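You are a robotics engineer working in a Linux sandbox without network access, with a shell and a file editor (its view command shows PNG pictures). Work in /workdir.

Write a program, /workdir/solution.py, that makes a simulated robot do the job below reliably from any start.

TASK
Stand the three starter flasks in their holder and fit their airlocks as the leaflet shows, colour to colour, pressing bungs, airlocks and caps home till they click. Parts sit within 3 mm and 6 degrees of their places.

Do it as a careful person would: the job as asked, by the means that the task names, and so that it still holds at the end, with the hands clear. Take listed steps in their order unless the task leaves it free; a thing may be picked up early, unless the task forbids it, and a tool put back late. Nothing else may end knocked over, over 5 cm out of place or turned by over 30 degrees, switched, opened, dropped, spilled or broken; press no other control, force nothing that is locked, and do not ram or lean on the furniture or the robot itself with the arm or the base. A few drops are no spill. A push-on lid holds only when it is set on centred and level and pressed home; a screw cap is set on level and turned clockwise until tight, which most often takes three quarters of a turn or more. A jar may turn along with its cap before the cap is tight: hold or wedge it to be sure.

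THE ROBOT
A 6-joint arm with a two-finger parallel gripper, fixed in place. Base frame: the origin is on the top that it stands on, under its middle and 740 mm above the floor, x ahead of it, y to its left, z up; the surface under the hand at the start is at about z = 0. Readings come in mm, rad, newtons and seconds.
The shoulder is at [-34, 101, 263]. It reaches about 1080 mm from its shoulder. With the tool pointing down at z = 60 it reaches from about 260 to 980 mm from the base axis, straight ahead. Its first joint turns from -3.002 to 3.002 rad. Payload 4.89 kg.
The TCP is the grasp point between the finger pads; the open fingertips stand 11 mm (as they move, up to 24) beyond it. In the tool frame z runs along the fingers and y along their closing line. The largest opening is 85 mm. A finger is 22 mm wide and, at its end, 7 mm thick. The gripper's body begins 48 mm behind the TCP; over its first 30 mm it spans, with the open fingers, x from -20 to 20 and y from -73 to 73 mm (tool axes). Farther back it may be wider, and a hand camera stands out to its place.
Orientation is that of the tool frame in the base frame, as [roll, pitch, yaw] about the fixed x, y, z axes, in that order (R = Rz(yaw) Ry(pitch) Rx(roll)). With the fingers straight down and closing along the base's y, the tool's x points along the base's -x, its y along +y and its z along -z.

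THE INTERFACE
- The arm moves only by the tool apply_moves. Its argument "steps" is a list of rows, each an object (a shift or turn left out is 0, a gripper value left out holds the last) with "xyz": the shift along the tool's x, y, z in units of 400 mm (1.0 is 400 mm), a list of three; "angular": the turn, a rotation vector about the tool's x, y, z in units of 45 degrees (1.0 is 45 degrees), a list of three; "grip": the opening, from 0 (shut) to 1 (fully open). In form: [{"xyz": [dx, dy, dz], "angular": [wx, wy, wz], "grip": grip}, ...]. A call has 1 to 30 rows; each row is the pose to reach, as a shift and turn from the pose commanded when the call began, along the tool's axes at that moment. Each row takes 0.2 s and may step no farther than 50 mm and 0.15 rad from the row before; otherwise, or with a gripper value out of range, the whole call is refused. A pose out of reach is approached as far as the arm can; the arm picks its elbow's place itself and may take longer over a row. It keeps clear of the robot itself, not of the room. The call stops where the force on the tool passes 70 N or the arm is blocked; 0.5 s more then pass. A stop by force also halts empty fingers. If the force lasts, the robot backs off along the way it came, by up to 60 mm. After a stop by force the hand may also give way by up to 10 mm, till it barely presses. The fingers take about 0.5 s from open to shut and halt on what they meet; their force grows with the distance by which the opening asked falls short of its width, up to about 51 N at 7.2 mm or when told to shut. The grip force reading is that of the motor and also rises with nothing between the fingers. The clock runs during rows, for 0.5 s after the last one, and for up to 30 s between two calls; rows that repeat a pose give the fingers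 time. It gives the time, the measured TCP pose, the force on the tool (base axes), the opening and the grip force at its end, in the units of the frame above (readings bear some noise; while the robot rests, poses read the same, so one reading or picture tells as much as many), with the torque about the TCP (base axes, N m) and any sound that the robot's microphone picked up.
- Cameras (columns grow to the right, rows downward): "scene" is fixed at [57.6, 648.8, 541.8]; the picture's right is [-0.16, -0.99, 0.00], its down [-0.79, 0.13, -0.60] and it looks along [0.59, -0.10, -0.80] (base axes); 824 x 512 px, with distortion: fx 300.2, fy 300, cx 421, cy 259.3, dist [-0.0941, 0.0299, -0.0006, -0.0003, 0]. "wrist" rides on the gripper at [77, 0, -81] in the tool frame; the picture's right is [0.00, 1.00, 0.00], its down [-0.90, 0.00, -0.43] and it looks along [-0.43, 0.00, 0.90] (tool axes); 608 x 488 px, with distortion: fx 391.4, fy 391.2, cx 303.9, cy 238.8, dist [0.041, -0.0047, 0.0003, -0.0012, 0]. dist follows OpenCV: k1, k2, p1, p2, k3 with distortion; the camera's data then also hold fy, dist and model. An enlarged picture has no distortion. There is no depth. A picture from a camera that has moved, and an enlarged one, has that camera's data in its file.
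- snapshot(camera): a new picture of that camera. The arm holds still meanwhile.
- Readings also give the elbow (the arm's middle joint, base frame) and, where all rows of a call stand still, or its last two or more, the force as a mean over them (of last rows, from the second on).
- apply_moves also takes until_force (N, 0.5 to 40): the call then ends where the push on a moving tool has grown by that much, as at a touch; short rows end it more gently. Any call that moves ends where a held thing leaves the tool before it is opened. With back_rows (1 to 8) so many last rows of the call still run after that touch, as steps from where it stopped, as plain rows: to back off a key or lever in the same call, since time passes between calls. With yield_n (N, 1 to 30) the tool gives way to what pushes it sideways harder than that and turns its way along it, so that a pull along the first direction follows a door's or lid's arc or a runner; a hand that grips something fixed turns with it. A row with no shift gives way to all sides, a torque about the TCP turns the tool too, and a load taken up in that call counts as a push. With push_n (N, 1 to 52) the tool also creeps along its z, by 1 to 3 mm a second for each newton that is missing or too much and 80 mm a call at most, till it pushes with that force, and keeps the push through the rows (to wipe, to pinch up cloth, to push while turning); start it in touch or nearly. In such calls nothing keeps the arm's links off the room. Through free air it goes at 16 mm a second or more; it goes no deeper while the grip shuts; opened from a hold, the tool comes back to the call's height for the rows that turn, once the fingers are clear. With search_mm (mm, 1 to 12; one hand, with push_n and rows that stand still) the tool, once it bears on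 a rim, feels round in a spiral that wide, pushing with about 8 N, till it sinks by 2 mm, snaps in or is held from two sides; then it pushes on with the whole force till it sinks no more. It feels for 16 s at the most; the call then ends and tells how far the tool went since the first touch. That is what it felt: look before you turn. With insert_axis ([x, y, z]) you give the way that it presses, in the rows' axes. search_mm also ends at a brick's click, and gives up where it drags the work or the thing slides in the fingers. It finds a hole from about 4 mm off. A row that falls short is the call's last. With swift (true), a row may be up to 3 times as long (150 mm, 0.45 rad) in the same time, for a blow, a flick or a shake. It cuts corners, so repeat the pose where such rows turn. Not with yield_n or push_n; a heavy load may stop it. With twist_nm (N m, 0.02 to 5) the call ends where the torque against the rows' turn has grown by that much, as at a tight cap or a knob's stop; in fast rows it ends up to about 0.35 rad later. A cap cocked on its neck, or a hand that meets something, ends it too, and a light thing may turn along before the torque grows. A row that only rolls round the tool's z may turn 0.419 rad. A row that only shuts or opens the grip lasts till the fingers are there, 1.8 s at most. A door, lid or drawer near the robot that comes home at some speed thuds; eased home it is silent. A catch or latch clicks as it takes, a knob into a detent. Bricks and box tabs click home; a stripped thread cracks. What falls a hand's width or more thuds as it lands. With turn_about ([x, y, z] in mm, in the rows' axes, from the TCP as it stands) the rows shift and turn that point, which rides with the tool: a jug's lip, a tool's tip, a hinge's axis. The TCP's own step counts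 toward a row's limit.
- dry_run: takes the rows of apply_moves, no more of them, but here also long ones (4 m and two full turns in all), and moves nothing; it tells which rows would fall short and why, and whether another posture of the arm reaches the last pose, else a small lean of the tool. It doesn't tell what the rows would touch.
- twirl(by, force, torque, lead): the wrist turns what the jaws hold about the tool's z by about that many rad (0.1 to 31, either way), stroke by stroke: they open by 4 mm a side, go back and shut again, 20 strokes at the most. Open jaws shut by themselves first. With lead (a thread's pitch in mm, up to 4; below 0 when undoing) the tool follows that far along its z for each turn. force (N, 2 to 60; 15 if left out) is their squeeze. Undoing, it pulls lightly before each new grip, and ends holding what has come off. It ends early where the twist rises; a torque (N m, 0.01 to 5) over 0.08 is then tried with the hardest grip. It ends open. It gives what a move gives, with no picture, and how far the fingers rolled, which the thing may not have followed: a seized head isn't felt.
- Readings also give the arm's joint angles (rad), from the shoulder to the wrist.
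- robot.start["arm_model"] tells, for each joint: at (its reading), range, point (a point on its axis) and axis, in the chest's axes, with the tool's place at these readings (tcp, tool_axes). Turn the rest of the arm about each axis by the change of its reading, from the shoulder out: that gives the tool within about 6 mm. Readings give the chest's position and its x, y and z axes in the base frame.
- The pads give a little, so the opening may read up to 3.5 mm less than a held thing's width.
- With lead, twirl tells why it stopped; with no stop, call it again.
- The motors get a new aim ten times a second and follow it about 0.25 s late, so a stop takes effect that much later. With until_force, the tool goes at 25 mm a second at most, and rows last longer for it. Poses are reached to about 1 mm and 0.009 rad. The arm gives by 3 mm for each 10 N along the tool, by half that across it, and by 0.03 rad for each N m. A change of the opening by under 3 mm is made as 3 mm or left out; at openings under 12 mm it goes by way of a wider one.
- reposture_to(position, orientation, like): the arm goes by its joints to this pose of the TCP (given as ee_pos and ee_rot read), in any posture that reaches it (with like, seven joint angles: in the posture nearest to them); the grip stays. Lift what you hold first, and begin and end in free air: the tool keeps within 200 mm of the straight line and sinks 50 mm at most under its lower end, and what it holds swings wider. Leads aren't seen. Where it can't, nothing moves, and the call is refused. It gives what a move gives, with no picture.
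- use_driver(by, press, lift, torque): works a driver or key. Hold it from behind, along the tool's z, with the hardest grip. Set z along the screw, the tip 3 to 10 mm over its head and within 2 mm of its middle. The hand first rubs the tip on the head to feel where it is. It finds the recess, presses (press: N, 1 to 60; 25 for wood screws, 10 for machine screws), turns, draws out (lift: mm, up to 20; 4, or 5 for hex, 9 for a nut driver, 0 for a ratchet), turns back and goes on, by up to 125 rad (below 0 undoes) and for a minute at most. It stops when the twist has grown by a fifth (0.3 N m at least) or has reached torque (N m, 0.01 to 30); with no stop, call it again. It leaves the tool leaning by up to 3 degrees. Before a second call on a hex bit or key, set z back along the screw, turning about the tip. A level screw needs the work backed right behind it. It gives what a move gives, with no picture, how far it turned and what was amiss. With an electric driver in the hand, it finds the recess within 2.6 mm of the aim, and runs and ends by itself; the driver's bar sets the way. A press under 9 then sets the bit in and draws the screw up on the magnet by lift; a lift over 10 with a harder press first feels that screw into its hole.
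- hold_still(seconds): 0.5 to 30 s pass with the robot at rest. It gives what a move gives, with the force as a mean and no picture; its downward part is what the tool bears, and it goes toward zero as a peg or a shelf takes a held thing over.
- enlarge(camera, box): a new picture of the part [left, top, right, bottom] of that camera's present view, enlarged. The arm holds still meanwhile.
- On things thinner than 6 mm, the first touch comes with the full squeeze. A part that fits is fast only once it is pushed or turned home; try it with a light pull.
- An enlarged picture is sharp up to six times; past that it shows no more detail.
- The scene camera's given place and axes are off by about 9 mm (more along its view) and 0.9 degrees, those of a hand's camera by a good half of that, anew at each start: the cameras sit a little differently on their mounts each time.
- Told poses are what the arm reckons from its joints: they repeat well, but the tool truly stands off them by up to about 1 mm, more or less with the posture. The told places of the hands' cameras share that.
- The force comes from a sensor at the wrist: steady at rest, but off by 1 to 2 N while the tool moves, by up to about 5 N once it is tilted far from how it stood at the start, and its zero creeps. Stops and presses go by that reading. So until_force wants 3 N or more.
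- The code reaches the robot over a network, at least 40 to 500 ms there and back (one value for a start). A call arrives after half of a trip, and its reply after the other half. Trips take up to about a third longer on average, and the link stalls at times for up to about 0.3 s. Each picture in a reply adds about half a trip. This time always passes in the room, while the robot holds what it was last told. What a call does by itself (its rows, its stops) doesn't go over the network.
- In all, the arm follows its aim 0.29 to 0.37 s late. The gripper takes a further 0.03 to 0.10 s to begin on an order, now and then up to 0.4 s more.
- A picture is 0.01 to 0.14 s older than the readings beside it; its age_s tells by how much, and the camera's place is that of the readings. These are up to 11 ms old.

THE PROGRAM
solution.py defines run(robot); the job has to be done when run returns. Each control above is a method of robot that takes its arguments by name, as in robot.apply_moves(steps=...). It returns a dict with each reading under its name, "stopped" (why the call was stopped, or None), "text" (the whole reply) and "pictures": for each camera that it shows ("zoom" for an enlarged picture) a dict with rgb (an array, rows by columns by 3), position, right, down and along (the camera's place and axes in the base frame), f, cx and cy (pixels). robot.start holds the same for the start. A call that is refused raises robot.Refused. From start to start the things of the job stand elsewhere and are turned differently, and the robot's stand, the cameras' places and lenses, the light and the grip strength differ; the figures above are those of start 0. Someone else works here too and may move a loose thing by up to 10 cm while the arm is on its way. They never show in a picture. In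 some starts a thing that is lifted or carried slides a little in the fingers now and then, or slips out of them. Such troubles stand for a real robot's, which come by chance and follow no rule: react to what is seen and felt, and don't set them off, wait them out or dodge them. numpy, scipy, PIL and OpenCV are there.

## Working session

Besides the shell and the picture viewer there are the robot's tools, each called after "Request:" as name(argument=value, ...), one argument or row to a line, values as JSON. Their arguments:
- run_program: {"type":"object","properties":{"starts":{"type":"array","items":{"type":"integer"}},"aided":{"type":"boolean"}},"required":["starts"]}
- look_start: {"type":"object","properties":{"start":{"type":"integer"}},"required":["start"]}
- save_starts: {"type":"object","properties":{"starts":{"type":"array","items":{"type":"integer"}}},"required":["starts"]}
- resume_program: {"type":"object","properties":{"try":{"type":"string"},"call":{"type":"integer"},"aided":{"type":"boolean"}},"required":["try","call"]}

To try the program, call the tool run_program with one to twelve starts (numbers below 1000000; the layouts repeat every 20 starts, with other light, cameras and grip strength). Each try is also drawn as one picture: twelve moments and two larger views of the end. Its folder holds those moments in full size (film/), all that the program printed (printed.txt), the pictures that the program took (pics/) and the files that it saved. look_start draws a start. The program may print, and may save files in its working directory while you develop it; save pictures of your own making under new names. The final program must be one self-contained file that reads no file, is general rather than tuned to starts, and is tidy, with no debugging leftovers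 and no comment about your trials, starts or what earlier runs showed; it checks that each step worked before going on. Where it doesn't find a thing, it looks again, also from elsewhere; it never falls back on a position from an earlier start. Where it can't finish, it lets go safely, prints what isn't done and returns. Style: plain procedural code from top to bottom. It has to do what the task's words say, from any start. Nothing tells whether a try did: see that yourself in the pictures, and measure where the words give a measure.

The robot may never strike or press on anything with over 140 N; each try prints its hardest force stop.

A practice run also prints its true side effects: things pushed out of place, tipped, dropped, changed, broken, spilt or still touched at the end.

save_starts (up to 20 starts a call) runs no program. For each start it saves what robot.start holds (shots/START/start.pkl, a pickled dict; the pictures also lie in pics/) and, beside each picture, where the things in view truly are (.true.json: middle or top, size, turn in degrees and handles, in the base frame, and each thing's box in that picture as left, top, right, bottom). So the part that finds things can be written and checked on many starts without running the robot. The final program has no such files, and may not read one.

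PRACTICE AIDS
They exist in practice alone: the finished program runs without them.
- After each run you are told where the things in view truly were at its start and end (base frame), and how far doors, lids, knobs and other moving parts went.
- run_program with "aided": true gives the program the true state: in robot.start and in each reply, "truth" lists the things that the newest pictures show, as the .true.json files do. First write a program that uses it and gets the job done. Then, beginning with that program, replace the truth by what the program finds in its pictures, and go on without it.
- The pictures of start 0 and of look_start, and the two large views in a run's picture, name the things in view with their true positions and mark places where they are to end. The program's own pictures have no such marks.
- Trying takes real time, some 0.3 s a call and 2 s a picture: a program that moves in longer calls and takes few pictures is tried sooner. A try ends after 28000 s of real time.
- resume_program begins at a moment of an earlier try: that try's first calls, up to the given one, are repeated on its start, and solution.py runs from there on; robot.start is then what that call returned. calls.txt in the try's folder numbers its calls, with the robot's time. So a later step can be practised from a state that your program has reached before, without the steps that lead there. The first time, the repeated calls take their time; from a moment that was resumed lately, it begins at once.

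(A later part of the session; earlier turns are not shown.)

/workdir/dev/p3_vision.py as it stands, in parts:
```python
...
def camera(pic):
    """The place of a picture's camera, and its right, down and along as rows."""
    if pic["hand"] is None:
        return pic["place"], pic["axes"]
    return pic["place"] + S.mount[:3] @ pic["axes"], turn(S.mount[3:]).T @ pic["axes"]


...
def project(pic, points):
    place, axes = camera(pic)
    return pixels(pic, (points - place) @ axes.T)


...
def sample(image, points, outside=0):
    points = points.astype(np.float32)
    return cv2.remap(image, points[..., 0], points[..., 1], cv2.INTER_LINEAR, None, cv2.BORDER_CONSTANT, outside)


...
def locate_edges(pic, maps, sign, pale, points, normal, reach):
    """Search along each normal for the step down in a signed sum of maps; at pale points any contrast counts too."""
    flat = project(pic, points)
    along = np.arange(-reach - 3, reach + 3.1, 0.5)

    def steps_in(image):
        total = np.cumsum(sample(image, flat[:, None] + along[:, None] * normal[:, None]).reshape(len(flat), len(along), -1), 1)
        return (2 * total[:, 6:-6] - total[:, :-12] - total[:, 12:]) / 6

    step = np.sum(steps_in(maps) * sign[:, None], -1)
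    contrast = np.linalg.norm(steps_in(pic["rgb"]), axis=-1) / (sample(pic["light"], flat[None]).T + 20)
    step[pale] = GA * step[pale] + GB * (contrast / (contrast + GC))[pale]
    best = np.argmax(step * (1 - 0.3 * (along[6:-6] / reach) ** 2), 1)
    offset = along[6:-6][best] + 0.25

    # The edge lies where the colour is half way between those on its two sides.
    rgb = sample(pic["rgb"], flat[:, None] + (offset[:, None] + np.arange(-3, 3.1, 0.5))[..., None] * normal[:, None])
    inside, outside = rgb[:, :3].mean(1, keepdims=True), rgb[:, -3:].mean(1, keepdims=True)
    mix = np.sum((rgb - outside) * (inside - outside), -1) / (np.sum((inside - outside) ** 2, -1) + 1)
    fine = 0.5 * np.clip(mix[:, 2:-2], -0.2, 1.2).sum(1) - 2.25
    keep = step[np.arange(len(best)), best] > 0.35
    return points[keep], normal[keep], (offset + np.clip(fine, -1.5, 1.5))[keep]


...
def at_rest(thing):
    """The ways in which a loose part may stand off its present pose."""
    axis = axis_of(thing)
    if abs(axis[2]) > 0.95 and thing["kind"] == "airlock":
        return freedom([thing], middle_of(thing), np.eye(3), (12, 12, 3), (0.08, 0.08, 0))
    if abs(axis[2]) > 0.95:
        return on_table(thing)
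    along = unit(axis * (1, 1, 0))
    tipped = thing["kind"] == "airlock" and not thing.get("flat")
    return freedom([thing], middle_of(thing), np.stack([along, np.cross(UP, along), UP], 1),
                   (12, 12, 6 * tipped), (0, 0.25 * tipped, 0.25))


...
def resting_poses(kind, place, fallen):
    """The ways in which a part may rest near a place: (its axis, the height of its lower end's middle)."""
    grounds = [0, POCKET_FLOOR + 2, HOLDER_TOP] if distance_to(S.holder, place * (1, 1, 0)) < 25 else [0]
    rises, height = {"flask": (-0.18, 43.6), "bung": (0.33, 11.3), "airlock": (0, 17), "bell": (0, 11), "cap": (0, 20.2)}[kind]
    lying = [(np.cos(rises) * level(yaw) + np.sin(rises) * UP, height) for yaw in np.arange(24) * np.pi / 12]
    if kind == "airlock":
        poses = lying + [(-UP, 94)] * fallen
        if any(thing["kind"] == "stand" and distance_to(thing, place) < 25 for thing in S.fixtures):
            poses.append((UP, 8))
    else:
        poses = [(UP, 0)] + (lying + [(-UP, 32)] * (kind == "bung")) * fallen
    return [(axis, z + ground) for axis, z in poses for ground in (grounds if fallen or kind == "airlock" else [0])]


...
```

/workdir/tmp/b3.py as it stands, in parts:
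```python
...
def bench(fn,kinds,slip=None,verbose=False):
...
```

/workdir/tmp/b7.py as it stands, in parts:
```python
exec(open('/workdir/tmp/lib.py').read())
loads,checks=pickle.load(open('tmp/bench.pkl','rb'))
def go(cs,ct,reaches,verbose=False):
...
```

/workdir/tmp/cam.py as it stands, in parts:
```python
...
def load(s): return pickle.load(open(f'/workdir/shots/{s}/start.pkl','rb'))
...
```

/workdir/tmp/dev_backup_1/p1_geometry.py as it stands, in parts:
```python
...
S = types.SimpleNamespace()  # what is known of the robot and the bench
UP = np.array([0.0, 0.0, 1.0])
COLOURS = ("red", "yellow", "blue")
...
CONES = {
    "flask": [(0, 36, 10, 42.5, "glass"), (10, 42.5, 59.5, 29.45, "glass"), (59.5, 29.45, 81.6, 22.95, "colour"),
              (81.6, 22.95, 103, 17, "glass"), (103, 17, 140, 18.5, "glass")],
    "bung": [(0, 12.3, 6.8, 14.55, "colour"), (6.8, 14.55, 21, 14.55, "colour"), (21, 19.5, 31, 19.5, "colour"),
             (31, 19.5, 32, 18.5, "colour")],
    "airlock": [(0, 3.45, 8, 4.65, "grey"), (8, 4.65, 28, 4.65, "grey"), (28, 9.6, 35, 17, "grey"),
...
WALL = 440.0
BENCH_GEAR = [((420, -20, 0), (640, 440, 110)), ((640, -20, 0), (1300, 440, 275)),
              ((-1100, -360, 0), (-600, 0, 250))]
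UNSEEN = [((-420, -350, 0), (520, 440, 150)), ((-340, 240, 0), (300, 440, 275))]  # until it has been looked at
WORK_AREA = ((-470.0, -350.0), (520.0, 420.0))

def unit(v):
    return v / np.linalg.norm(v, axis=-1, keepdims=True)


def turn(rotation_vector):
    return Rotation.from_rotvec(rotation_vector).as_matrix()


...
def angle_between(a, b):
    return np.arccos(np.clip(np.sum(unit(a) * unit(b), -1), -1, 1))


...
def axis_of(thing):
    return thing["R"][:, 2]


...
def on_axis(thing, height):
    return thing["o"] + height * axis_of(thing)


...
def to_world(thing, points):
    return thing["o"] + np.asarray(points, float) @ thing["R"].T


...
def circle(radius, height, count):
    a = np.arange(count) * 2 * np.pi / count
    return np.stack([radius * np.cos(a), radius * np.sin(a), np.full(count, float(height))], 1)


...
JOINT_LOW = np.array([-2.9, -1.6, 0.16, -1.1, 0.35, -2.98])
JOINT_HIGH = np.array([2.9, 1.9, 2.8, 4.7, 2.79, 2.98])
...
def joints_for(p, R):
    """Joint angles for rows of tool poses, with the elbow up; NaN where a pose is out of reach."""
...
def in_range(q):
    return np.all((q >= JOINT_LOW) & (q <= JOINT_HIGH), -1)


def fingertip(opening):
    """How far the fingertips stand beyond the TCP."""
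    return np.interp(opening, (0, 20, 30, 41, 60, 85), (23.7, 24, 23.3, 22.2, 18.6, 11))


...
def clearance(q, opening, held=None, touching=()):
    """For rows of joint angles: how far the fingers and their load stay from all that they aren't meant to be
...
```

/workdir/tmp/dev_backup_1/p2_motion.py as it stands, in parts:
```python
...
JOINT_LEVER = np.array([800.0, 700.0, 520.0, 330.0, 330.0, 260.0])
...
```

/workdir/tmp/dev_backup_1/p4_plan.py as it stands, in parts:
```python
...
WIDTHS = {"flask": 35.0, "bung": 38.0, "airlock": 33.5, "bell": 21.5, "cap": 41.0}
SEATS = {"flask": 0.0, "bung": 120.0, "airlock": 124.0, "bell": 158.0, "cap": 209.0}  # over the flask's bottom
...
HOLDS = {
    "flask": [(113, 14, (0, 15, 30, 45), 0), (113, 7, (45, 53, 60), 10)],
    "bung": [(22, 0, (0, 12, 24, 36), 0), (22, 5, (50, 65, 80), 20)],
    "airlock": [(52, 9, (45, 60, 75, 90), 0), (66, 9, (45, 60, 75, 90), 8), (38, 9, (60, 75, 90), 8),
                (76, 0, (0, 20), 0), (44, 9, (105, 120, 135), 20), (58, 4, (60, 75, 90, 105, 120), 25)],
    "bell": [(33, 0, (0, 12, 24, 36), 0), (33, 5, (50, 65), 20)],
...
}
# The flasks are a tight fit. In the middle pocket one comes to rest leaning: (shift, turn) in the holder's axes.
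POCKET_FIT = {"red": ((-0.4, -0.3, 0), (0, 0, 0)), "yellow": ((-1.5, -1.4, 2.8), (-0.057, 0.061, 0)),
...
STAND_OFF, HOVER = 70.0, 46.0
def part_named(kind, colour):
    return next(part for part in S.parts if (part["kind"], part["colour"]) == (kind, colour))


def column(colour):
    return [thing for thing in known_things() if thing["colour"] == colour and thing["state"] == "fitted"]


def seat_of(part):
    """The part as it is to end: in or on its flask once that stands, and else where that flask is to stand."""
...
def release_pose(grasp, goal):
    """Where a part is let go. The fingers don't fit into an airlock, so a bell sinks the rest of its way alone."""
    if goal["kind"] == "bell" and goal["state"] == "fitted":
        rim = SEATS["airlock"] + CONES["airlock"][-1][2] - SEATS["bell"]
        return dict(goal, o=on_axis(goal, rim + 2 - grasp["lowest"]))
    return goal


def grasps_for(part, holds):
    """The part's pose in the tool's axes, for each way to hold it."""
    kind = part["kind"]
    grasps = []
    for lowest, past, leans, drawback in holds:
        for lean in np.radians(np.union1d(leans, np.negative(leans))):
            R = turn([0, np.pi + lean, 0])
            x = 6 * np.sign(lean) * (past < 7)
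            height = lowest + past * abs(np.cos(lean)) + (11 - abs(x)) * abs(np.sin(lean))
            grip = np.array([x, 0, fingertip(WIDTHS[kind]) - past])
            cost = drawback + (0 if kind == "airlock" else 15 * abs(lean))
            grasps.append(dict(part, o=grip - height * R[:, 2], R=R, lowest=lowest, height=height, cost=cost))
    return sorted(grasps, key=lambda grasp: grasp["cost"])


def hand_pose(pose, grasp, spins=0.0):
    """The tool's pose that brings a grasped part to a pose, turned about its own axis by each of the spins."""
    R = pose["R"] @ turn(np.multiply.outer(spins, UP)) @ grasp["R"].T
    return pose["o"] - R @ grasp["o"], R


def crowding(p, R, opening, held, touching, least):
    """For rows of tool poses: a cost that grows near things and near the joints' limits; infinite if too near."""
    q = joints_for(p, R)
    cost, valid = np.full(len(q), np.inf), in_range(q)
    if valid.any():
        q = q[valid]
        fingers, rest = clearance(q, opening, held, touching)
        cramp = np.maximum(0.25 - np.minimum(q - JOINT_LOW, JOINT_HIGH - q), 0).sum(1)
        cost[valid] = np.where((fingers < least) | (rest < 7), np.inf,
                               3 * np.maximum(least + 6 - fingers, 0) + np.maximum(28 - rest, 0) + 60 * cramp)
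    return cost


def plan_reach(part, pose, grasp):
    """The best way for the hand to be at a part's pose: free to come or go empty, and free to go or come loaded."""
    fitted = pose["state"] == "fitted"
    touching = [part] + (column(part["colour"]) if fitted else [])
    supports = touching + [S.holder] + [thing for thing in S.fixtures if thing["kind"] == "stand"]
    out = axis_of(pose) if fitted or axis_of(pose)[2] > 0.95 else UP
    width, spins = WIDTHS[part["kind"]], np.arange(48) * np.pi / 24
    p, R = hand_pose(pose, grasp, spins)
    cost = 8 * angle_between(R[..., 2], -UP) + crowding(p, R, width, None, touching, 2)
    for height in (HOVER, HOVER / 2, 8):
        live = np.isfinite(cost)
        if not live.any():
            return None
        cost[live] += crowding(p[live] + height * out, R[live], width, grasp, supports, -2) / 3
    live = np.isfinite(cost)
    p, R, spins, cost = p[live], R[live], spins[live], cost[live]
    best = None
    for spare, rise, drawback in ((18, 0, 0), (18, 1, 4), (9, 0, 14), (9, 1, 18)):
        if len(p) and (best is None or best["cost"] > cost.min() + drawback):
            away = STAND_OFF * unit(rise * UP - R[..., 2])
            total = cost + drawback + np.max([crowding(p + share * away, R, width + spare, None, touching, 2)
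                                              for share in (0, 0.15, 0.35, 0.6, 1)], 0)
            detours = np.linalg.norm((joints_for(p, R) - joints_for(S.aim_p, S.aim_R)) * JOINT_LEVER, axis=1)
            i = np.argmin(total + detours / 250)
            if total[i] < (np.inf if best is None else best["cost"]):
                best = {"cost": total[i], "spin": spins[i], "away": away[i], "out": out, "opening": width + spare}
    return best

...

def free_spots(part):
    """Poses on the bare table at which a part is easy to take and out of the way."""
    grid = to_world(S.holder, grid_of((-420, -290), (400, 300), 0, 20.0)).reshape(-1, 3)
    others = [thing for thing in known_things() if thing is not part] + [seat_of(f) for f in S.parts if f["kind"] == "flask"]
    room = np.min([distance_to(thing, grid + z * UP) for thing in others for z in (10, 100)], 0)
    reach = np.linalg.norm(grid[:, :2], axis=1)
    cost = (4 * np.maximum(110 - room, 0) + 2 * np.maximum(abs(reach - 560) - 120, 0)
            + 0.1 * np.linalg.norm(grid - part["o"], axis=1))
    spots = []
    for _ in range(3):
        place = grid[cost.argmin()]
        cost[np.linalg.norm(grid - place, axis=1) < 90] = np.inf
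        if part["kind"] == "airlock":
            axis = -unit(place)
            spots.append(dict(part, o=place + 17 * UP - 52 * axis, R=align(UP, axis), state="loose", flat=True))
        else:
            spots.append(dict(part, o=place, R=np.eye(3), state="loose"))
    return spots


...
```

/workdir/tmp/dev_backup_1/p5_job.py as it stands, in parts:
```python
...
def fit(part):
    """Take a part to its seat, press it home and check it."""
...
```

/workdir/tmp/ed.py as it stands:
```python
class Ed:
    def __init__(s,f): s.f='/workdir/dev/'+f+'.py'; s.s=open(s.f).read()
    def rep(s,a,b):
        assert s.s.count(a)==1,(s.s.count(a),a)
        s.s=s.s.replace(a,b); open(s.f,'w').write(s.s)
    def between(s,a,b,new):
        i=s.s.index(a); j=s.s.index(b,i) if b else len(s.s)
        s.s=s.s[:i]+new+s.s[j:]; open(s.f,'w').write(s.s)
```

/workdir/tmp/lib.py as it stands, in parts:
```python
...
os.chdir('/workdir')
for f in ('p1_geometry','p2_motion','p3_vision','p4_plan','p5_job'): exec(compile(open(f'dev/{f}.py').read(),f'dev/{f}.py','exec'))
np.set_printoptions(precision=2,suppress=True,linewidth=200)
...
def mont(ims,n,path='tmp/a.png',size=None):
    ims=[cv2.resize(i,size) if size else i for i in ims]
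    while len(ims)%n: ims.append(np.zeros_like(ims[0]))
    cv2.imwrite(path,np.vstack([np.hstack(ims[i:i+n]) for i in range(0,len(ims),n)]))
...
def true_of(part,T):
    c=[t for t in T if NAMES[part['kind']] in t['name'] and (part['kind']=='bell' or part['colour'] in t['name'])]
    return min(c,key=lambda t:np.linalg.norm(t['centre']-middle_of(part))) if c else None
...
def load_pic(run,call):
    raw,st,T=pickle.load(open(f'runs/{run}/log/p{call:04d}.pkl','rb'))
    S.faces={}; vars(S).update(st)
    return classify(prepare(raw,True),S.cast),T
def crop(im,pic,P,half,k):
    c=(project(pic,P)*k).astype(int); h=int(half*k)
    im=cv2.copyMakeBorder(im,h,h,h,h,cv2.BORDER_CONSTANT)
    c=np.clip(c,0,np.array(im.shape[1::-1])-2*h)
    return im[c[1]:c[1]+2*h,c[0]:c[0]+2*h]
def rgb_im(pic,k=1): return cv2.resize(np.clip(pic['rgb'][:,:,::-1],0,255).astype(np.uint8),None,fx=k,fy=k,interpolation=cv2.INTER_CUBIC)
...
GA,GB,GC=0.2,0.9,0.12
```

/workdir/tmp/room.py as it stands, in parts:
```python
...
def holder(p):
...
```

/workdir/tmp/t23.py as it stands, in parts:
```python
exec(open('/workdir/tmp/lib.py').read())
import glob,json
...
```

View /workdir/tmp/a.png

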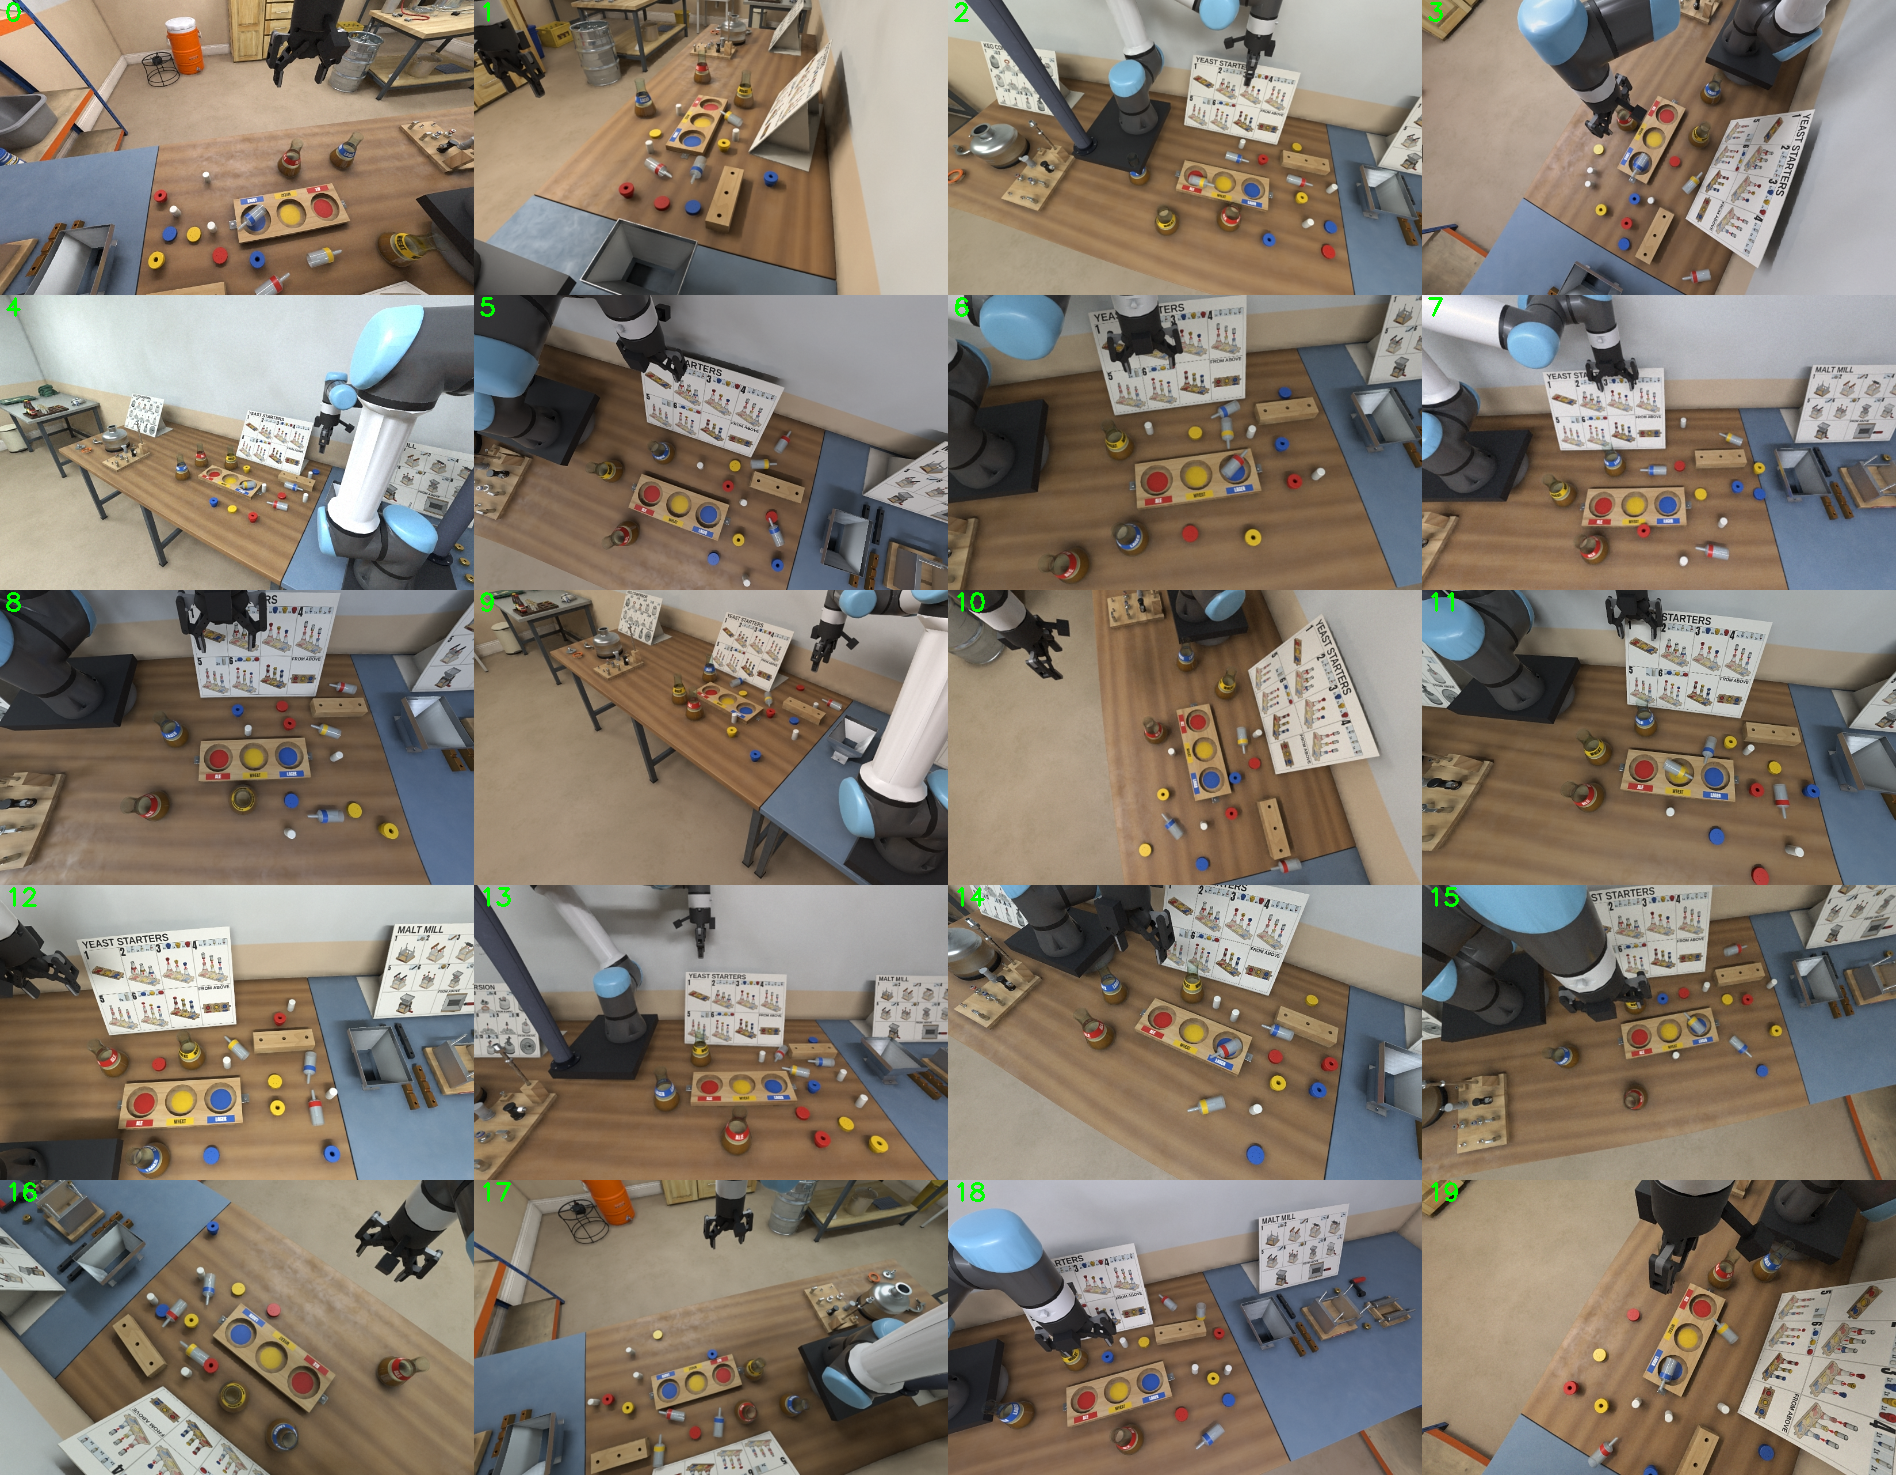

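```bash
cd /workdir && cat > tmp/t24.py <<'E'
exec(open('/workdir/tmp/lib.py').read())
loads,checks=pickle.load(open('tmp/bench.pkl','rb'))
ims=[];ims2=[]
for run,c,kind,col in checks:
    if kind!='bell': continue
    pic,T=load_pic(run,c)
    for colour in COLOURS:
        b=part_named('bell',colour); seat=seat_of(b)
        if part_named('airlock',colour)['state']!='fitted' or (colour!=col and b['state']=='fitted'): continue
        P=on_axis(seat,42); ang=np.degrees(angle_between(camera(pic)[0]-P,axis_of(seat)))
        f=project(pic,P)
        if not (20<f[0]<590 and 20<f[1]<470): continue
        im=rgb_im(pic,3); ring=project(pic,to_world(seat,circle(7,42,24)))
        cv2.polylines(im,[((ring+.5)*3).astype(np.int32)],True,(0,255,0),1)
        im=cv2.resize(crop(im,pic,P,55,3),(200,200)); cv2.putText(im,f'{run[-2:]} {c} {ang:.0f}',(2,12),0,.45,(0,255,0),1)
        (ims if b['state']=='fitted' else ims2).append(im)
mont(ims+ims2,9)
E
python tmp/t24.py
```

```text
(no output)
```

View /workdir/tmp/a.png

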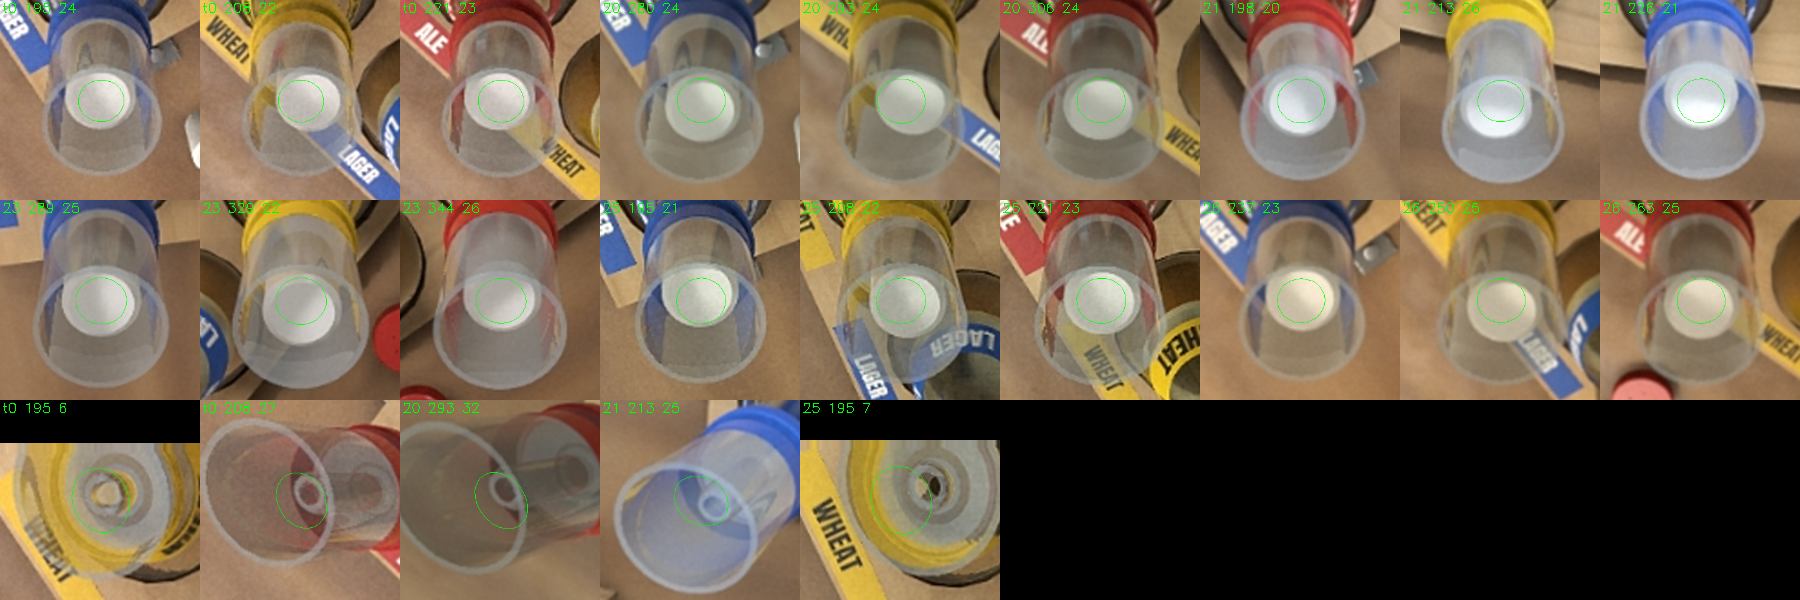

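```bash
cd /workdir && cat > tmp/t25.py <<'E'
exec(open('/workdir/tmp/lib.py').read())
loads,checks=pickle.load(open('tmp/bench.pkl','rb'))
import glob
for run,c,kind,col in checks:
    if kind!='bell': continue
    pic,T=load_pic(run,c)
    Tend=pickle.load(open(sorted(glob.glob(f'runs/{run}/log/p*.pkl'))[-1],'rb'))[2]
    for colour in COLOURS:
        b=part_named('bell',colour); seat=seat_of(b)
        if part_named('airlock',colour)['state']!='fitted' or (colour!=col and b['state']=='fitted'): continue
        f=project(pic,on_axis(seat,42))
        if not (20<f[0]<590 and 20<f[1]<470): continue
        inner,outer=(np.median(sample(pic['light'],project(pic,to_world(seat,circle(r,42,24)))[None])) for r in (5,15))
        s=''
        if b['state']=='fitted':
            for TT in (T,Tend):
                tb=true_of(seat,TT); ta=true_of(part_named('airlock',colour),TT)
                if tb and ta:
                    d=(np.array(tb['centre'])-ta['centre']-8*axis_of(seat))@S.holder['R']; s+=f" off {d.round(1)} tilt {tb['tilt']}/{ta['tilt']}"
        print(run,c,colour,b['state'],'ratio %.2f'%(inner/outer),s)
E
python tmp/t25.py; tail -32 runs/039_start21/calls.txt | head -3; grep -n -A16 '== fit bell' runs/039_start21/full.txt | cut -c1-210 | head -40
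```

```text
033_start0 195 yellow loose ratio 0.94 
033_start0 195 blue fitted ratio 1.49  off [ 1. -0.  0.] tilt 0/0 off [ 1. -0.  0.] tilt 0/0
033_start0 208 red loose ratio 0.93 
033_start0 208 yellow fitted ratio 1.29  off [2.5 1.6 0. ] tilt 4/4 off [2.5 2.6 0. ] tilt 4/4
033_start0 221 red fitted ratio 1.44  off [-0. -1.  0.] tilt 0/0 off [-1. -0.  0.] tilt 0/0
039_start20 280 blue fitted ratio 1.49  off [ 3.8 -1.3  0. ] tilt 2/2 off [ 3.8 -1.3  0. ] tilt 3/3
039_start20 293 red loose ratio 1.00 
039_start20 293 yellow fitted ratio 1.41  off [3.6 1.5 0. ] tilt 5/5 off [3.6 1.5 0. ] tilt 5/5
039_start20 306 red fitted ratio 1.62  off [ 2. -2.  0.] tilt 0/0 off [ 2. -2.  0.] tilt 0/0
039_start21 198 red fitted ratio 1.43  off [-1.  1.  0.] tilt 0/0 off [-1.  1.  0.] tilt 0/0
039_start21 213 yellow fitted ratio 1.28  off [0.5 2.6 0. ] tilt 5/5 off [1.5 2.6 0. ] tilt 5/5
039_start21 213 blue loose ratio 0.96 
039_start21 226 blue fitted ratio 1.45  off [ 0. -1.  0.] tilt 0/0 off [-2.  1.  0.] tilt 0/0
039_start23 289 blue fitted ratio 1.52  off [ 1. -0.  0.] tilt 0/0 off [ 1. -0.  0.] tilt 0/0
039_start23 329 yellow fitted ratio 1.24  off [ 2.4  2.5 -1. ] tilt 5/5 off [ 2.4  2.5 -1. ] tilt 5/5
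039_start23 344 red fitted ratio 1.36  off [-1. -1.  0.] tilt 0/0 off [-1. -1.  0.] tilt 0/0
039_start25 195 yellow loose ratio 1.10 
039_start25 195 blue fitted ratio 1.55  off [-1.8  1.1  0. ] tilt 2/2 off [-1.8  1.1  0. ] tilt 2/2
039_start25 208 yellow fitted ratio 1.32  off [2.4 1.7 0. ] tilt 4/4 off [2.4 0.7 0. ] tilt 4/4
039_start25 221 red fitted ratio 1.47  off [ 1. -0.  0.] tilt 0/0 off [-0. -0.  0.] tilt 0/0
039_start26 237 blue fitted ratio 1.50  off [-0.  1.  0.] tilt 0/0 off [-0. -0.  0.] tilt 0/0
039_start26 250 yellow fitted ratio 1.32  off [ 2.5 -0.5  0. ] tilt 5/5 off [ 3.5 -1.5  0. ] tilt 5/5
039_start26 263 red fitted ratio 1.57  off [ 2. -1.  0.] tilt 0/0 off [ 2. -1.  0.] tilt 0/0
251 410.0 s apply_moves
252 410.1 s snapshot
253 412.2 s apply_moves
222:== fit bell red call 185 t 310.3 cpu 44
223-  plan bell: lean -0 lowest 33 cost 0+0 open 39.5 away [-0.  0. 70.]
224-    186 t315.4 n18  p [ 708.  -391.   125.9] off [-1.5  1.1 -1. ] F [0.6 0.7 0.6] T [-0.1, 0.09, 0.03] w 39.9  
225-  look 187: moved 0.8 [bell est [ 710.2 -391.6   21. ] tilt 0.0 err [ 1.2 -0.6 -0. ] true tilt 0 z [0.0, 42.0]]
226-    188 t316.8 n2  p [ 710.6 -392.1   91.8] off [-0.4  0.7 -0.7] F [0.4 0.  0.2] T [0.0, 0.05, 0.01] w 39.9  
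227-    189 t318.9 n2 {'until_force': 8} p [ 709.6 -391.4   56.9] off [-1.   1.  -0.7] F [ 0.4 -0.1  0.9] T [0.02, 0.06, 0.02] w 39.9  
228-    190 t320.0 n1  p [ 709.6 -391.3   57.1] off [-1.   1.1 -0.5] F [ 0.4 -0.3  1.1] T [0.06, 0.05, 0.01] w 21.3  
229-    191 t321.4 n3  p [ 709.8 -391.3  102.7] off [-0.8  1.1 -0.9] F [ 0.3 -0.1  0.2] T [0.02, 0.04, -0.01] w 21.3 h [ 710.  -391.    45.8]  
230-    192 t324.5 n11  p [ 866.7 -253.7  293.9] off [-0.   0.9 -1.2] F [ 0.  -0.4  0. ] T [0.05, -0.01, 0.01] w 21.3 h [ 866.8 -253.9  237. ]  
231-  load 193: shift [ 0.7 -0.3  0.8] turn [-0.3 -0.  -0.1] [bell est [ 866.3 -253.7  258. ] tilt 0.4 err [ 0.3  0.3 -1. ] true tilt 1 z [237.0, 280.0]] [red airlock est [ 869.8 -257.6  176.2] tilt 0.1 err [ 1
232-    194 t325.7 n1  p [ 869.5 -257.2  285.6] off [-0.8  1.2 -0.8] F [-0.2 -0.2 -0.2] T [0.03, -0.03, 0.01] w 21.3 h [ 869.  -257.2  227.9]  
233-    195 t328.0 n3 {'until_force': 4} p [ 870.8 -257.7  250.2] off [-0.6  1.  -0.5] F [0.1 0.  0.1] T [0.01, 0.02, 0.0] w 21.3 h [ 869.6 -257.6  192.5]  
234-    196 t329.1 n1  p [ 870.8 -257.6  250.1] off [-0.6  1.1 -0.6] F [ 0.  -0.2  0.1] T [0.05, 0.0, 0.0] w 39.9  
235-    197 t330.9 n5  p [ 870.7 -257.6  320.1] off [-0.3  0.8 -0.6] F [ 0.3 -0.1 -0.3] T [0.02, 0.03, -0.01] w 39.9  
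236-  done NO CLICK [bell est [ 869.8 -257.6  184.2] tilt 0.1 err [ 0.8  0.4 -0.8] true tilt 0 z [164.0, 206.0]]
237-  plan bell: lean -0 lowest 33 cost 0+0 open 39.5 away [-0. -0. 70.]
238:== fit bell yellow call 198 t 330.9 cpu 45
239-  plan bell: lean -0 lowest 33 cost 0+0 open 39.5 away [-0. -0. 70.]
240-    199 t334.5 n12  p [ 572.4 -143.2  126.6] off [-0.8  1.3 -0.3] F [0.9 0.2 0.8] T [-0.02, 0.12, 0.01] w 39.9  
241-  look 200: moved 0.2 [bell est [ 573.2 -144.3   21. ] tilt 0.0 err [ 0.2 -0.3 -0. ] true tilt 0 z [0.0, 42.0]]
242-    201 t335.9 n2  p [ 572.4 -144.5   91.6] off [-1.2  1.  -0.1] F [-0.1 -0.3  0.9] T [0.05, -0.02, 0.01] w 39.9  
243-    202 t338.0 n2 {'until_force': 8} p [ 573.1 -144.2   57.1] off [-1.3  1.   0.1] F [0.4 0.  1. ] T [-0.01, 0.04, 0.0] w 39.9  
244-    203 t339.3 n1  p [ 573.1 -144.1   57.2] off [-1.3  1.1  0.2] F [0.3 0.2 0.9] T [-0.01, 0.02, 0.01] w 21.9  
245-    204 t340.6 n3  p [ 573.3 -144.4  103. ] off [-1.1  0.8  0. ] F [ 0.4 -0.8 -0.8] T [0.12, 0.07, -0.01] w 21.9 h [ 573.7 -144.3   46.1]  
246-    205 t343.6 n11  p [ 741.4 -268.1  296.6] off [-0.1  0.5 -0.6] F [-0.3 -0.6 -0.5] T [0.08, -0.06, 0.0] w 21.9 h [ 745.1 -265.   239.9]  
247-  load 206: shift [-0.3 -0.5  1. ] turn [ 0. 11.  0.] [bell est [ 741.9 -265.   259.8] tilt 11.0 err [-0.1  0.  -1.2] true tilt 5 z [239.0, 283.0]] [yellow airlock est [ 750.7 -264.4  178.7] tilt 4.7 err [ 
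248-    207 t346.1 n7  p [ 742.5 -264.8  297.7] off [ 0.2  0.9 -0.3] F [-0.3 -0.5  1.2] T [0.1, -0.02, 0.02] w 21.9 h [ 747.  -266.6  240.3]  
249-  load 208: shift [-0.   0.3 -1.1] turn [-0.  -8.2  0. ] [bell est [ 746.4 -269.   262.8] tilt 7.6 err [ 0.4 -0.  -0.2] true tilt 9 z [239.0, 286.0]] [yellow airlock est [ 750.9 -264.3  178.9] tilt 4.6 err 
250-    209 t347.5 n2  p [ 743.4 -268.8  286.6] off [-0.2  0.6 -0.6] F [ 1.  -0.2  0. ] T [0.04, 0.13, -0.01] w 21.9 h [ 747.  -267.3  230. ]  
251-    210 t349.8 n3 {'until_force': 4} p [ 746.4 -266.   251.4] off [-0.   1.1 -0.7] F [ 0.1 -0.8  1.5] T [0.11, 0.03, 0.01] w 21.9 h [ 750.2 -264.9  194.8]  
252-    211 t350.9 n1  p [ 746.2 -266.1  251.5] off [-0.2  1.  -0.6] F [0.1 0.1 0.8] T [-0.03, 0.0, 0.0] w 39.6  
253-    212 t352.6 n5  p [ 738.6 -256.8  320.8] off [ 0.   0.9 -0.2] F [ 0.3 -0.2 -0.1] T [0.03, 0.04, -0.01] w 39.6  
254-  done NO CLICK [bell est [ 750.4 -264.7  186.9] tilt 4.6 err [ 1.4  2.3 -0.1] true tilt 5 z [165.0, 209.0]]
--
256:== fit bell blue call 213 t 352.6 cpu 45
257-  plan bell: lean -0 lowest 33 cost 0+0 open 39.5 away [-0. -0. 70.]
258-    214 t355.2 n7  p [ 797.  -150.1  126.4] off [-0.6  1.8 -0.5] F [ 1.3 -0.4  0.3] T [0.05, 0.17, 0.01] w 39.6  
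259-  look 215: moved 0.7 [bell est [ 798.3 -151.6   21. ] tilt 0.0 err [ 0.3 -0.6 -0. ] true tilt 0 z [0.0, 42.0]]
260-    216 t356.6 n2  p [ 798.  -151.3   91.5] off [-0.5  1.7 -0.6] F [0.2 0.5 0.4] T [-0.06, 0.03, 0.01] w 39.6  
261-    217 t358.7 n2 {'until_force': 8} p [ 798.2 -151.9   57.5] off [-0.6  1.5 -0. ] F [-0.3  0.3  0.6] T [-0.03, -0.05, 0.01] w 39.6  
```

```bash
cd /workdir && sed -i '/^GA,GB,GC=/d' tmp/lib.py && python - <<'E'
exec(open('tmp/ed.py').read())
e=Ed('p3_vision')
e.rep('''    step[pale] = GA * step[pale] + GB * (contrast / (contrast + GC))[pale]
''','''    step[pale] = 0.2 * step[pale] + 0.9 * (contrast / (contrast + 0.12))[pale]
''')
e.rep('''        total = np.cumsum(sample(image, flat[:, None] + along[:, None] * normal[:, None]).reshape(len(flat), len(along), -1), 1)
''','''        profile = sample(image, flat[:, None] + along[:, None] * normal[:, None])
        total = np.cumsum(profile.reshape(len(flat), len(along), -1), 1)
''')
e.rep('''    if abs(axis[2]) > 0.95 and thing["kind"] == "airlock":
''','''    if abs(axis[2]) > 0.95 and (thing["kind"] == "airlock" or thing["kind"] == "flask" and thing["o"][2] > 3):
''')
e.rep('''(grounds if fallen or kind == "airlock" else [0])]''','''(grounds if fallen or kind in ("flask", "airlock") else [0])]''')

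e=Ed('p1_geometry')
e.rep('''BENCH_GEAR = [((420, -20, 0), (640, 440, 110)), ((640, -20, 0), (1300, 440, 275)),
              ((-1100, -360, 0), (-600, 0, 250))]
UNSEEN = [((-420, -350, 0), (520, 440, 150)), ((-340, 240, 0), (300, 440, 275))]  # until it has been looked at
''','''BENCH_GEAR = [((470, -30, 0), (640, 160, 106)), ((640, -20, 0), (1300, 440, 275)),
              ((-1100, -360, 0), (-600, 0, 250))]
UNSEEN = [((-420, -350, 0), (640, 440, 150)), ((-340, 240, 0), (300, 440, 275))]  # until it has been looked at
''')

e=Ed('p4_plan')
e.rep('''# The flasks are a tight fit.''','''STEM_HOLD, STEM_WIDTH = (2, 5, (75, 90, 105), 60), 8.5  # to draw an airlock out of a corner
# The flasks are a tight fit.''')
e.rep('''    """Where a part is let go. The fingers don't fit into an airlock, so a bell sinks the rest of its way alone."""
    if goal["kind"] == "bell" and goal["state"] == "fitted":
        rim = SEATS["airlock"] + CONES["airlock"][-1][2] - SEATS["bell"]
        return dict(goal, o=on_axis(goal, rim + 2 - grasp["lowest"]))
''','''    """Where a part is let go. The fingers don't fit into an airlock, so a bell is let go plumb over its seat."""
    if goal["kind"] == "bell" and goal["state"] == "fitted":
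        rim = SEATS["airlock"] + CONES["airlock"][-1][2] - SEATS["bell"]
        return dict(goal, o=goal["o"] + (rim + 2 - grasp["lowest"]) * UP)
''')
e.between('def grasps_for','def hand_pose','''def grasps_for(part, holds):
    """The part's pose in the tool's axes, for each way to hold it."""
    grasps = []
    for hold in holds:
        lowest, past, leans, drawback = hold
        width = STEM_WIDTH if hold is STEM_HOLD else WIDTHS[part["kind"]]
        for lean in np.radians(np.union1d(leans, np.negative(leans))):
            R = turn([0, np.pi + lean, 0])
            x = 6 * np.sign(lean) * (past < 7 and part["kind"] != "airlock")
            height = lowest + past * abs(np.cos(lean)) + (11 - abs(x)) * abs(np.sin(lean))
            grip = np.array([x, 0, fingertip(width) - past])
            cost = drawback + (0 if part["kind"] == "airlock" else 15 * abs(lean))
            grasps.append(dict(part, o=grip - height * R[:, 2], R=R, lowest=lowest, height=height, width=width, cost=cost))
    return sorted(grasps, key=lambda grasp: grasp["cost"])


''')
e.between('def crowding','def free_spots','''def crowding(p, R, opening, held, touching, least):
    """For rows of tool poses: a cost that grows near things and near the joints' limits; infinite if too near."""
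    q = joints_for(p, R)
    cost, valid = np.full(len(q), np.inf), in_range(q)
    if valid.any():
        q = q[valid]
        fingers, rest = clearance(q, opening, held, touching)
        cramp = np.maximum(0.25 - np.minimum(q - JOINT_LOW, JOINT_HIGH - q), 0).sum(1)
        cost[valid] = (np.interp(fingers - least, (-2, 0, 6), (70, 18, 0), left=np.inf)
                       + np.interp(rest, (3, 7, 28), (70, 21, 0), left=np.inf) + 60 * cramp)
    return cost


def plan_reach(part, pose, grasp):
    """The best way for the hand to be at a part's pose: free to come or go empty, and free to go or come loaded."""
    fitted = pose["state"] == "fitted"
    touching = [part] + (column(part["colour"]) if fitted else [])
    supports = touching + [S.holder] + [thing for thing in S.fixtures if thing["kind"] == "stand"]
    out = axis_of(pose) if fitted or axis_of(pose)[2] > 0.95 else UP
    width, spins = grasp["width"], np.arange(48) * np.pi / 24
    p, R = hand_pose(pose, grasp, spins)
    cost = 8 * angle_between(R[..., 2], -UP) + crowding(p, R, width, None, touching, 2)
    if fitted and part["kind"] == "flask":  # it will be turned either way in its pocket
        cost = np.max([np.roll(cost, k) for k in range(-2, 3)], 0)
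    for height in (HOVER, HOVER / 2, 8):
        live = np.isfinite(cost)
        if not live.any():
            return None
        cost[live] += crowding(p[live] + height * out, R[live], width, grasp, supports, -2) / 3
    live = np.isfinite(cost)
    p, R, spins, cost = p[live], R[live], spins[live], cost[live]
    best = None
    for spare, rise, drawback in ((18, 0, 0), (18, 1, 4), (9, 0, 14), (9, 1, 18), (5.5, 0, 45)):
        if len(p) and (best is None or best["cost"] > cost.min() + drawback):
            away = STAND_OFF * unit(rise * UP - R[..., 2])
            total = cost + drawback + np.max([crowding(p + share * away, R, width + spare, None, touching, 2)
                                              for share in (0, 0.15, 0.35, 0.6, 1)], 0)
            detours = np.linalg.norm((joints_for(p, R) - joints_for(S.aim_p, S.aim_R)) * JOINT_LEVER, axis=1)
            i = np.argmin(total + detours / 250)
            if total[i] < (np.inf if best is None else best["cost"]):
                best = {"cost": total[i], "spin": spins[i], "away": away[i], "out": out, "opening": width + spare}
    return best


def plan_move(part, goals, least=np.inf):
    """The best (grasp, way to pick the part up, goal) for taking it to one of the goals, or None if none costs less."""
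    best = None
    by_stem = part["kind"] == "airlock" and goals[0]["state"] == "loose"
    for grasp in grasps_for(part, HOLDS[part["kind"]] + [STEM_HOLD] * by_stem):
        pick = plan_reach(part, part, grasp) if grasp["cost"] < least else None
        for goal in goals:
            if pick is not None and grasp["cost"] + pick["cost"] < least:
                place = plan_reach(part, release_pose(grasp, goal), grasp)
                if place is not None and grasp["cost"] + pick["cost"] + place["cost"] < least:
                    best, least = (grasp, pick, goal), grasp["cost"] + pick["cost"] + place["cost"]
    return best


''')
E
grep -n 'past < 7' tmp/dev_backup_1/p4_plan.py
```

```text
57:            x = 6 * np.sign(lean) * (past < 7)
```

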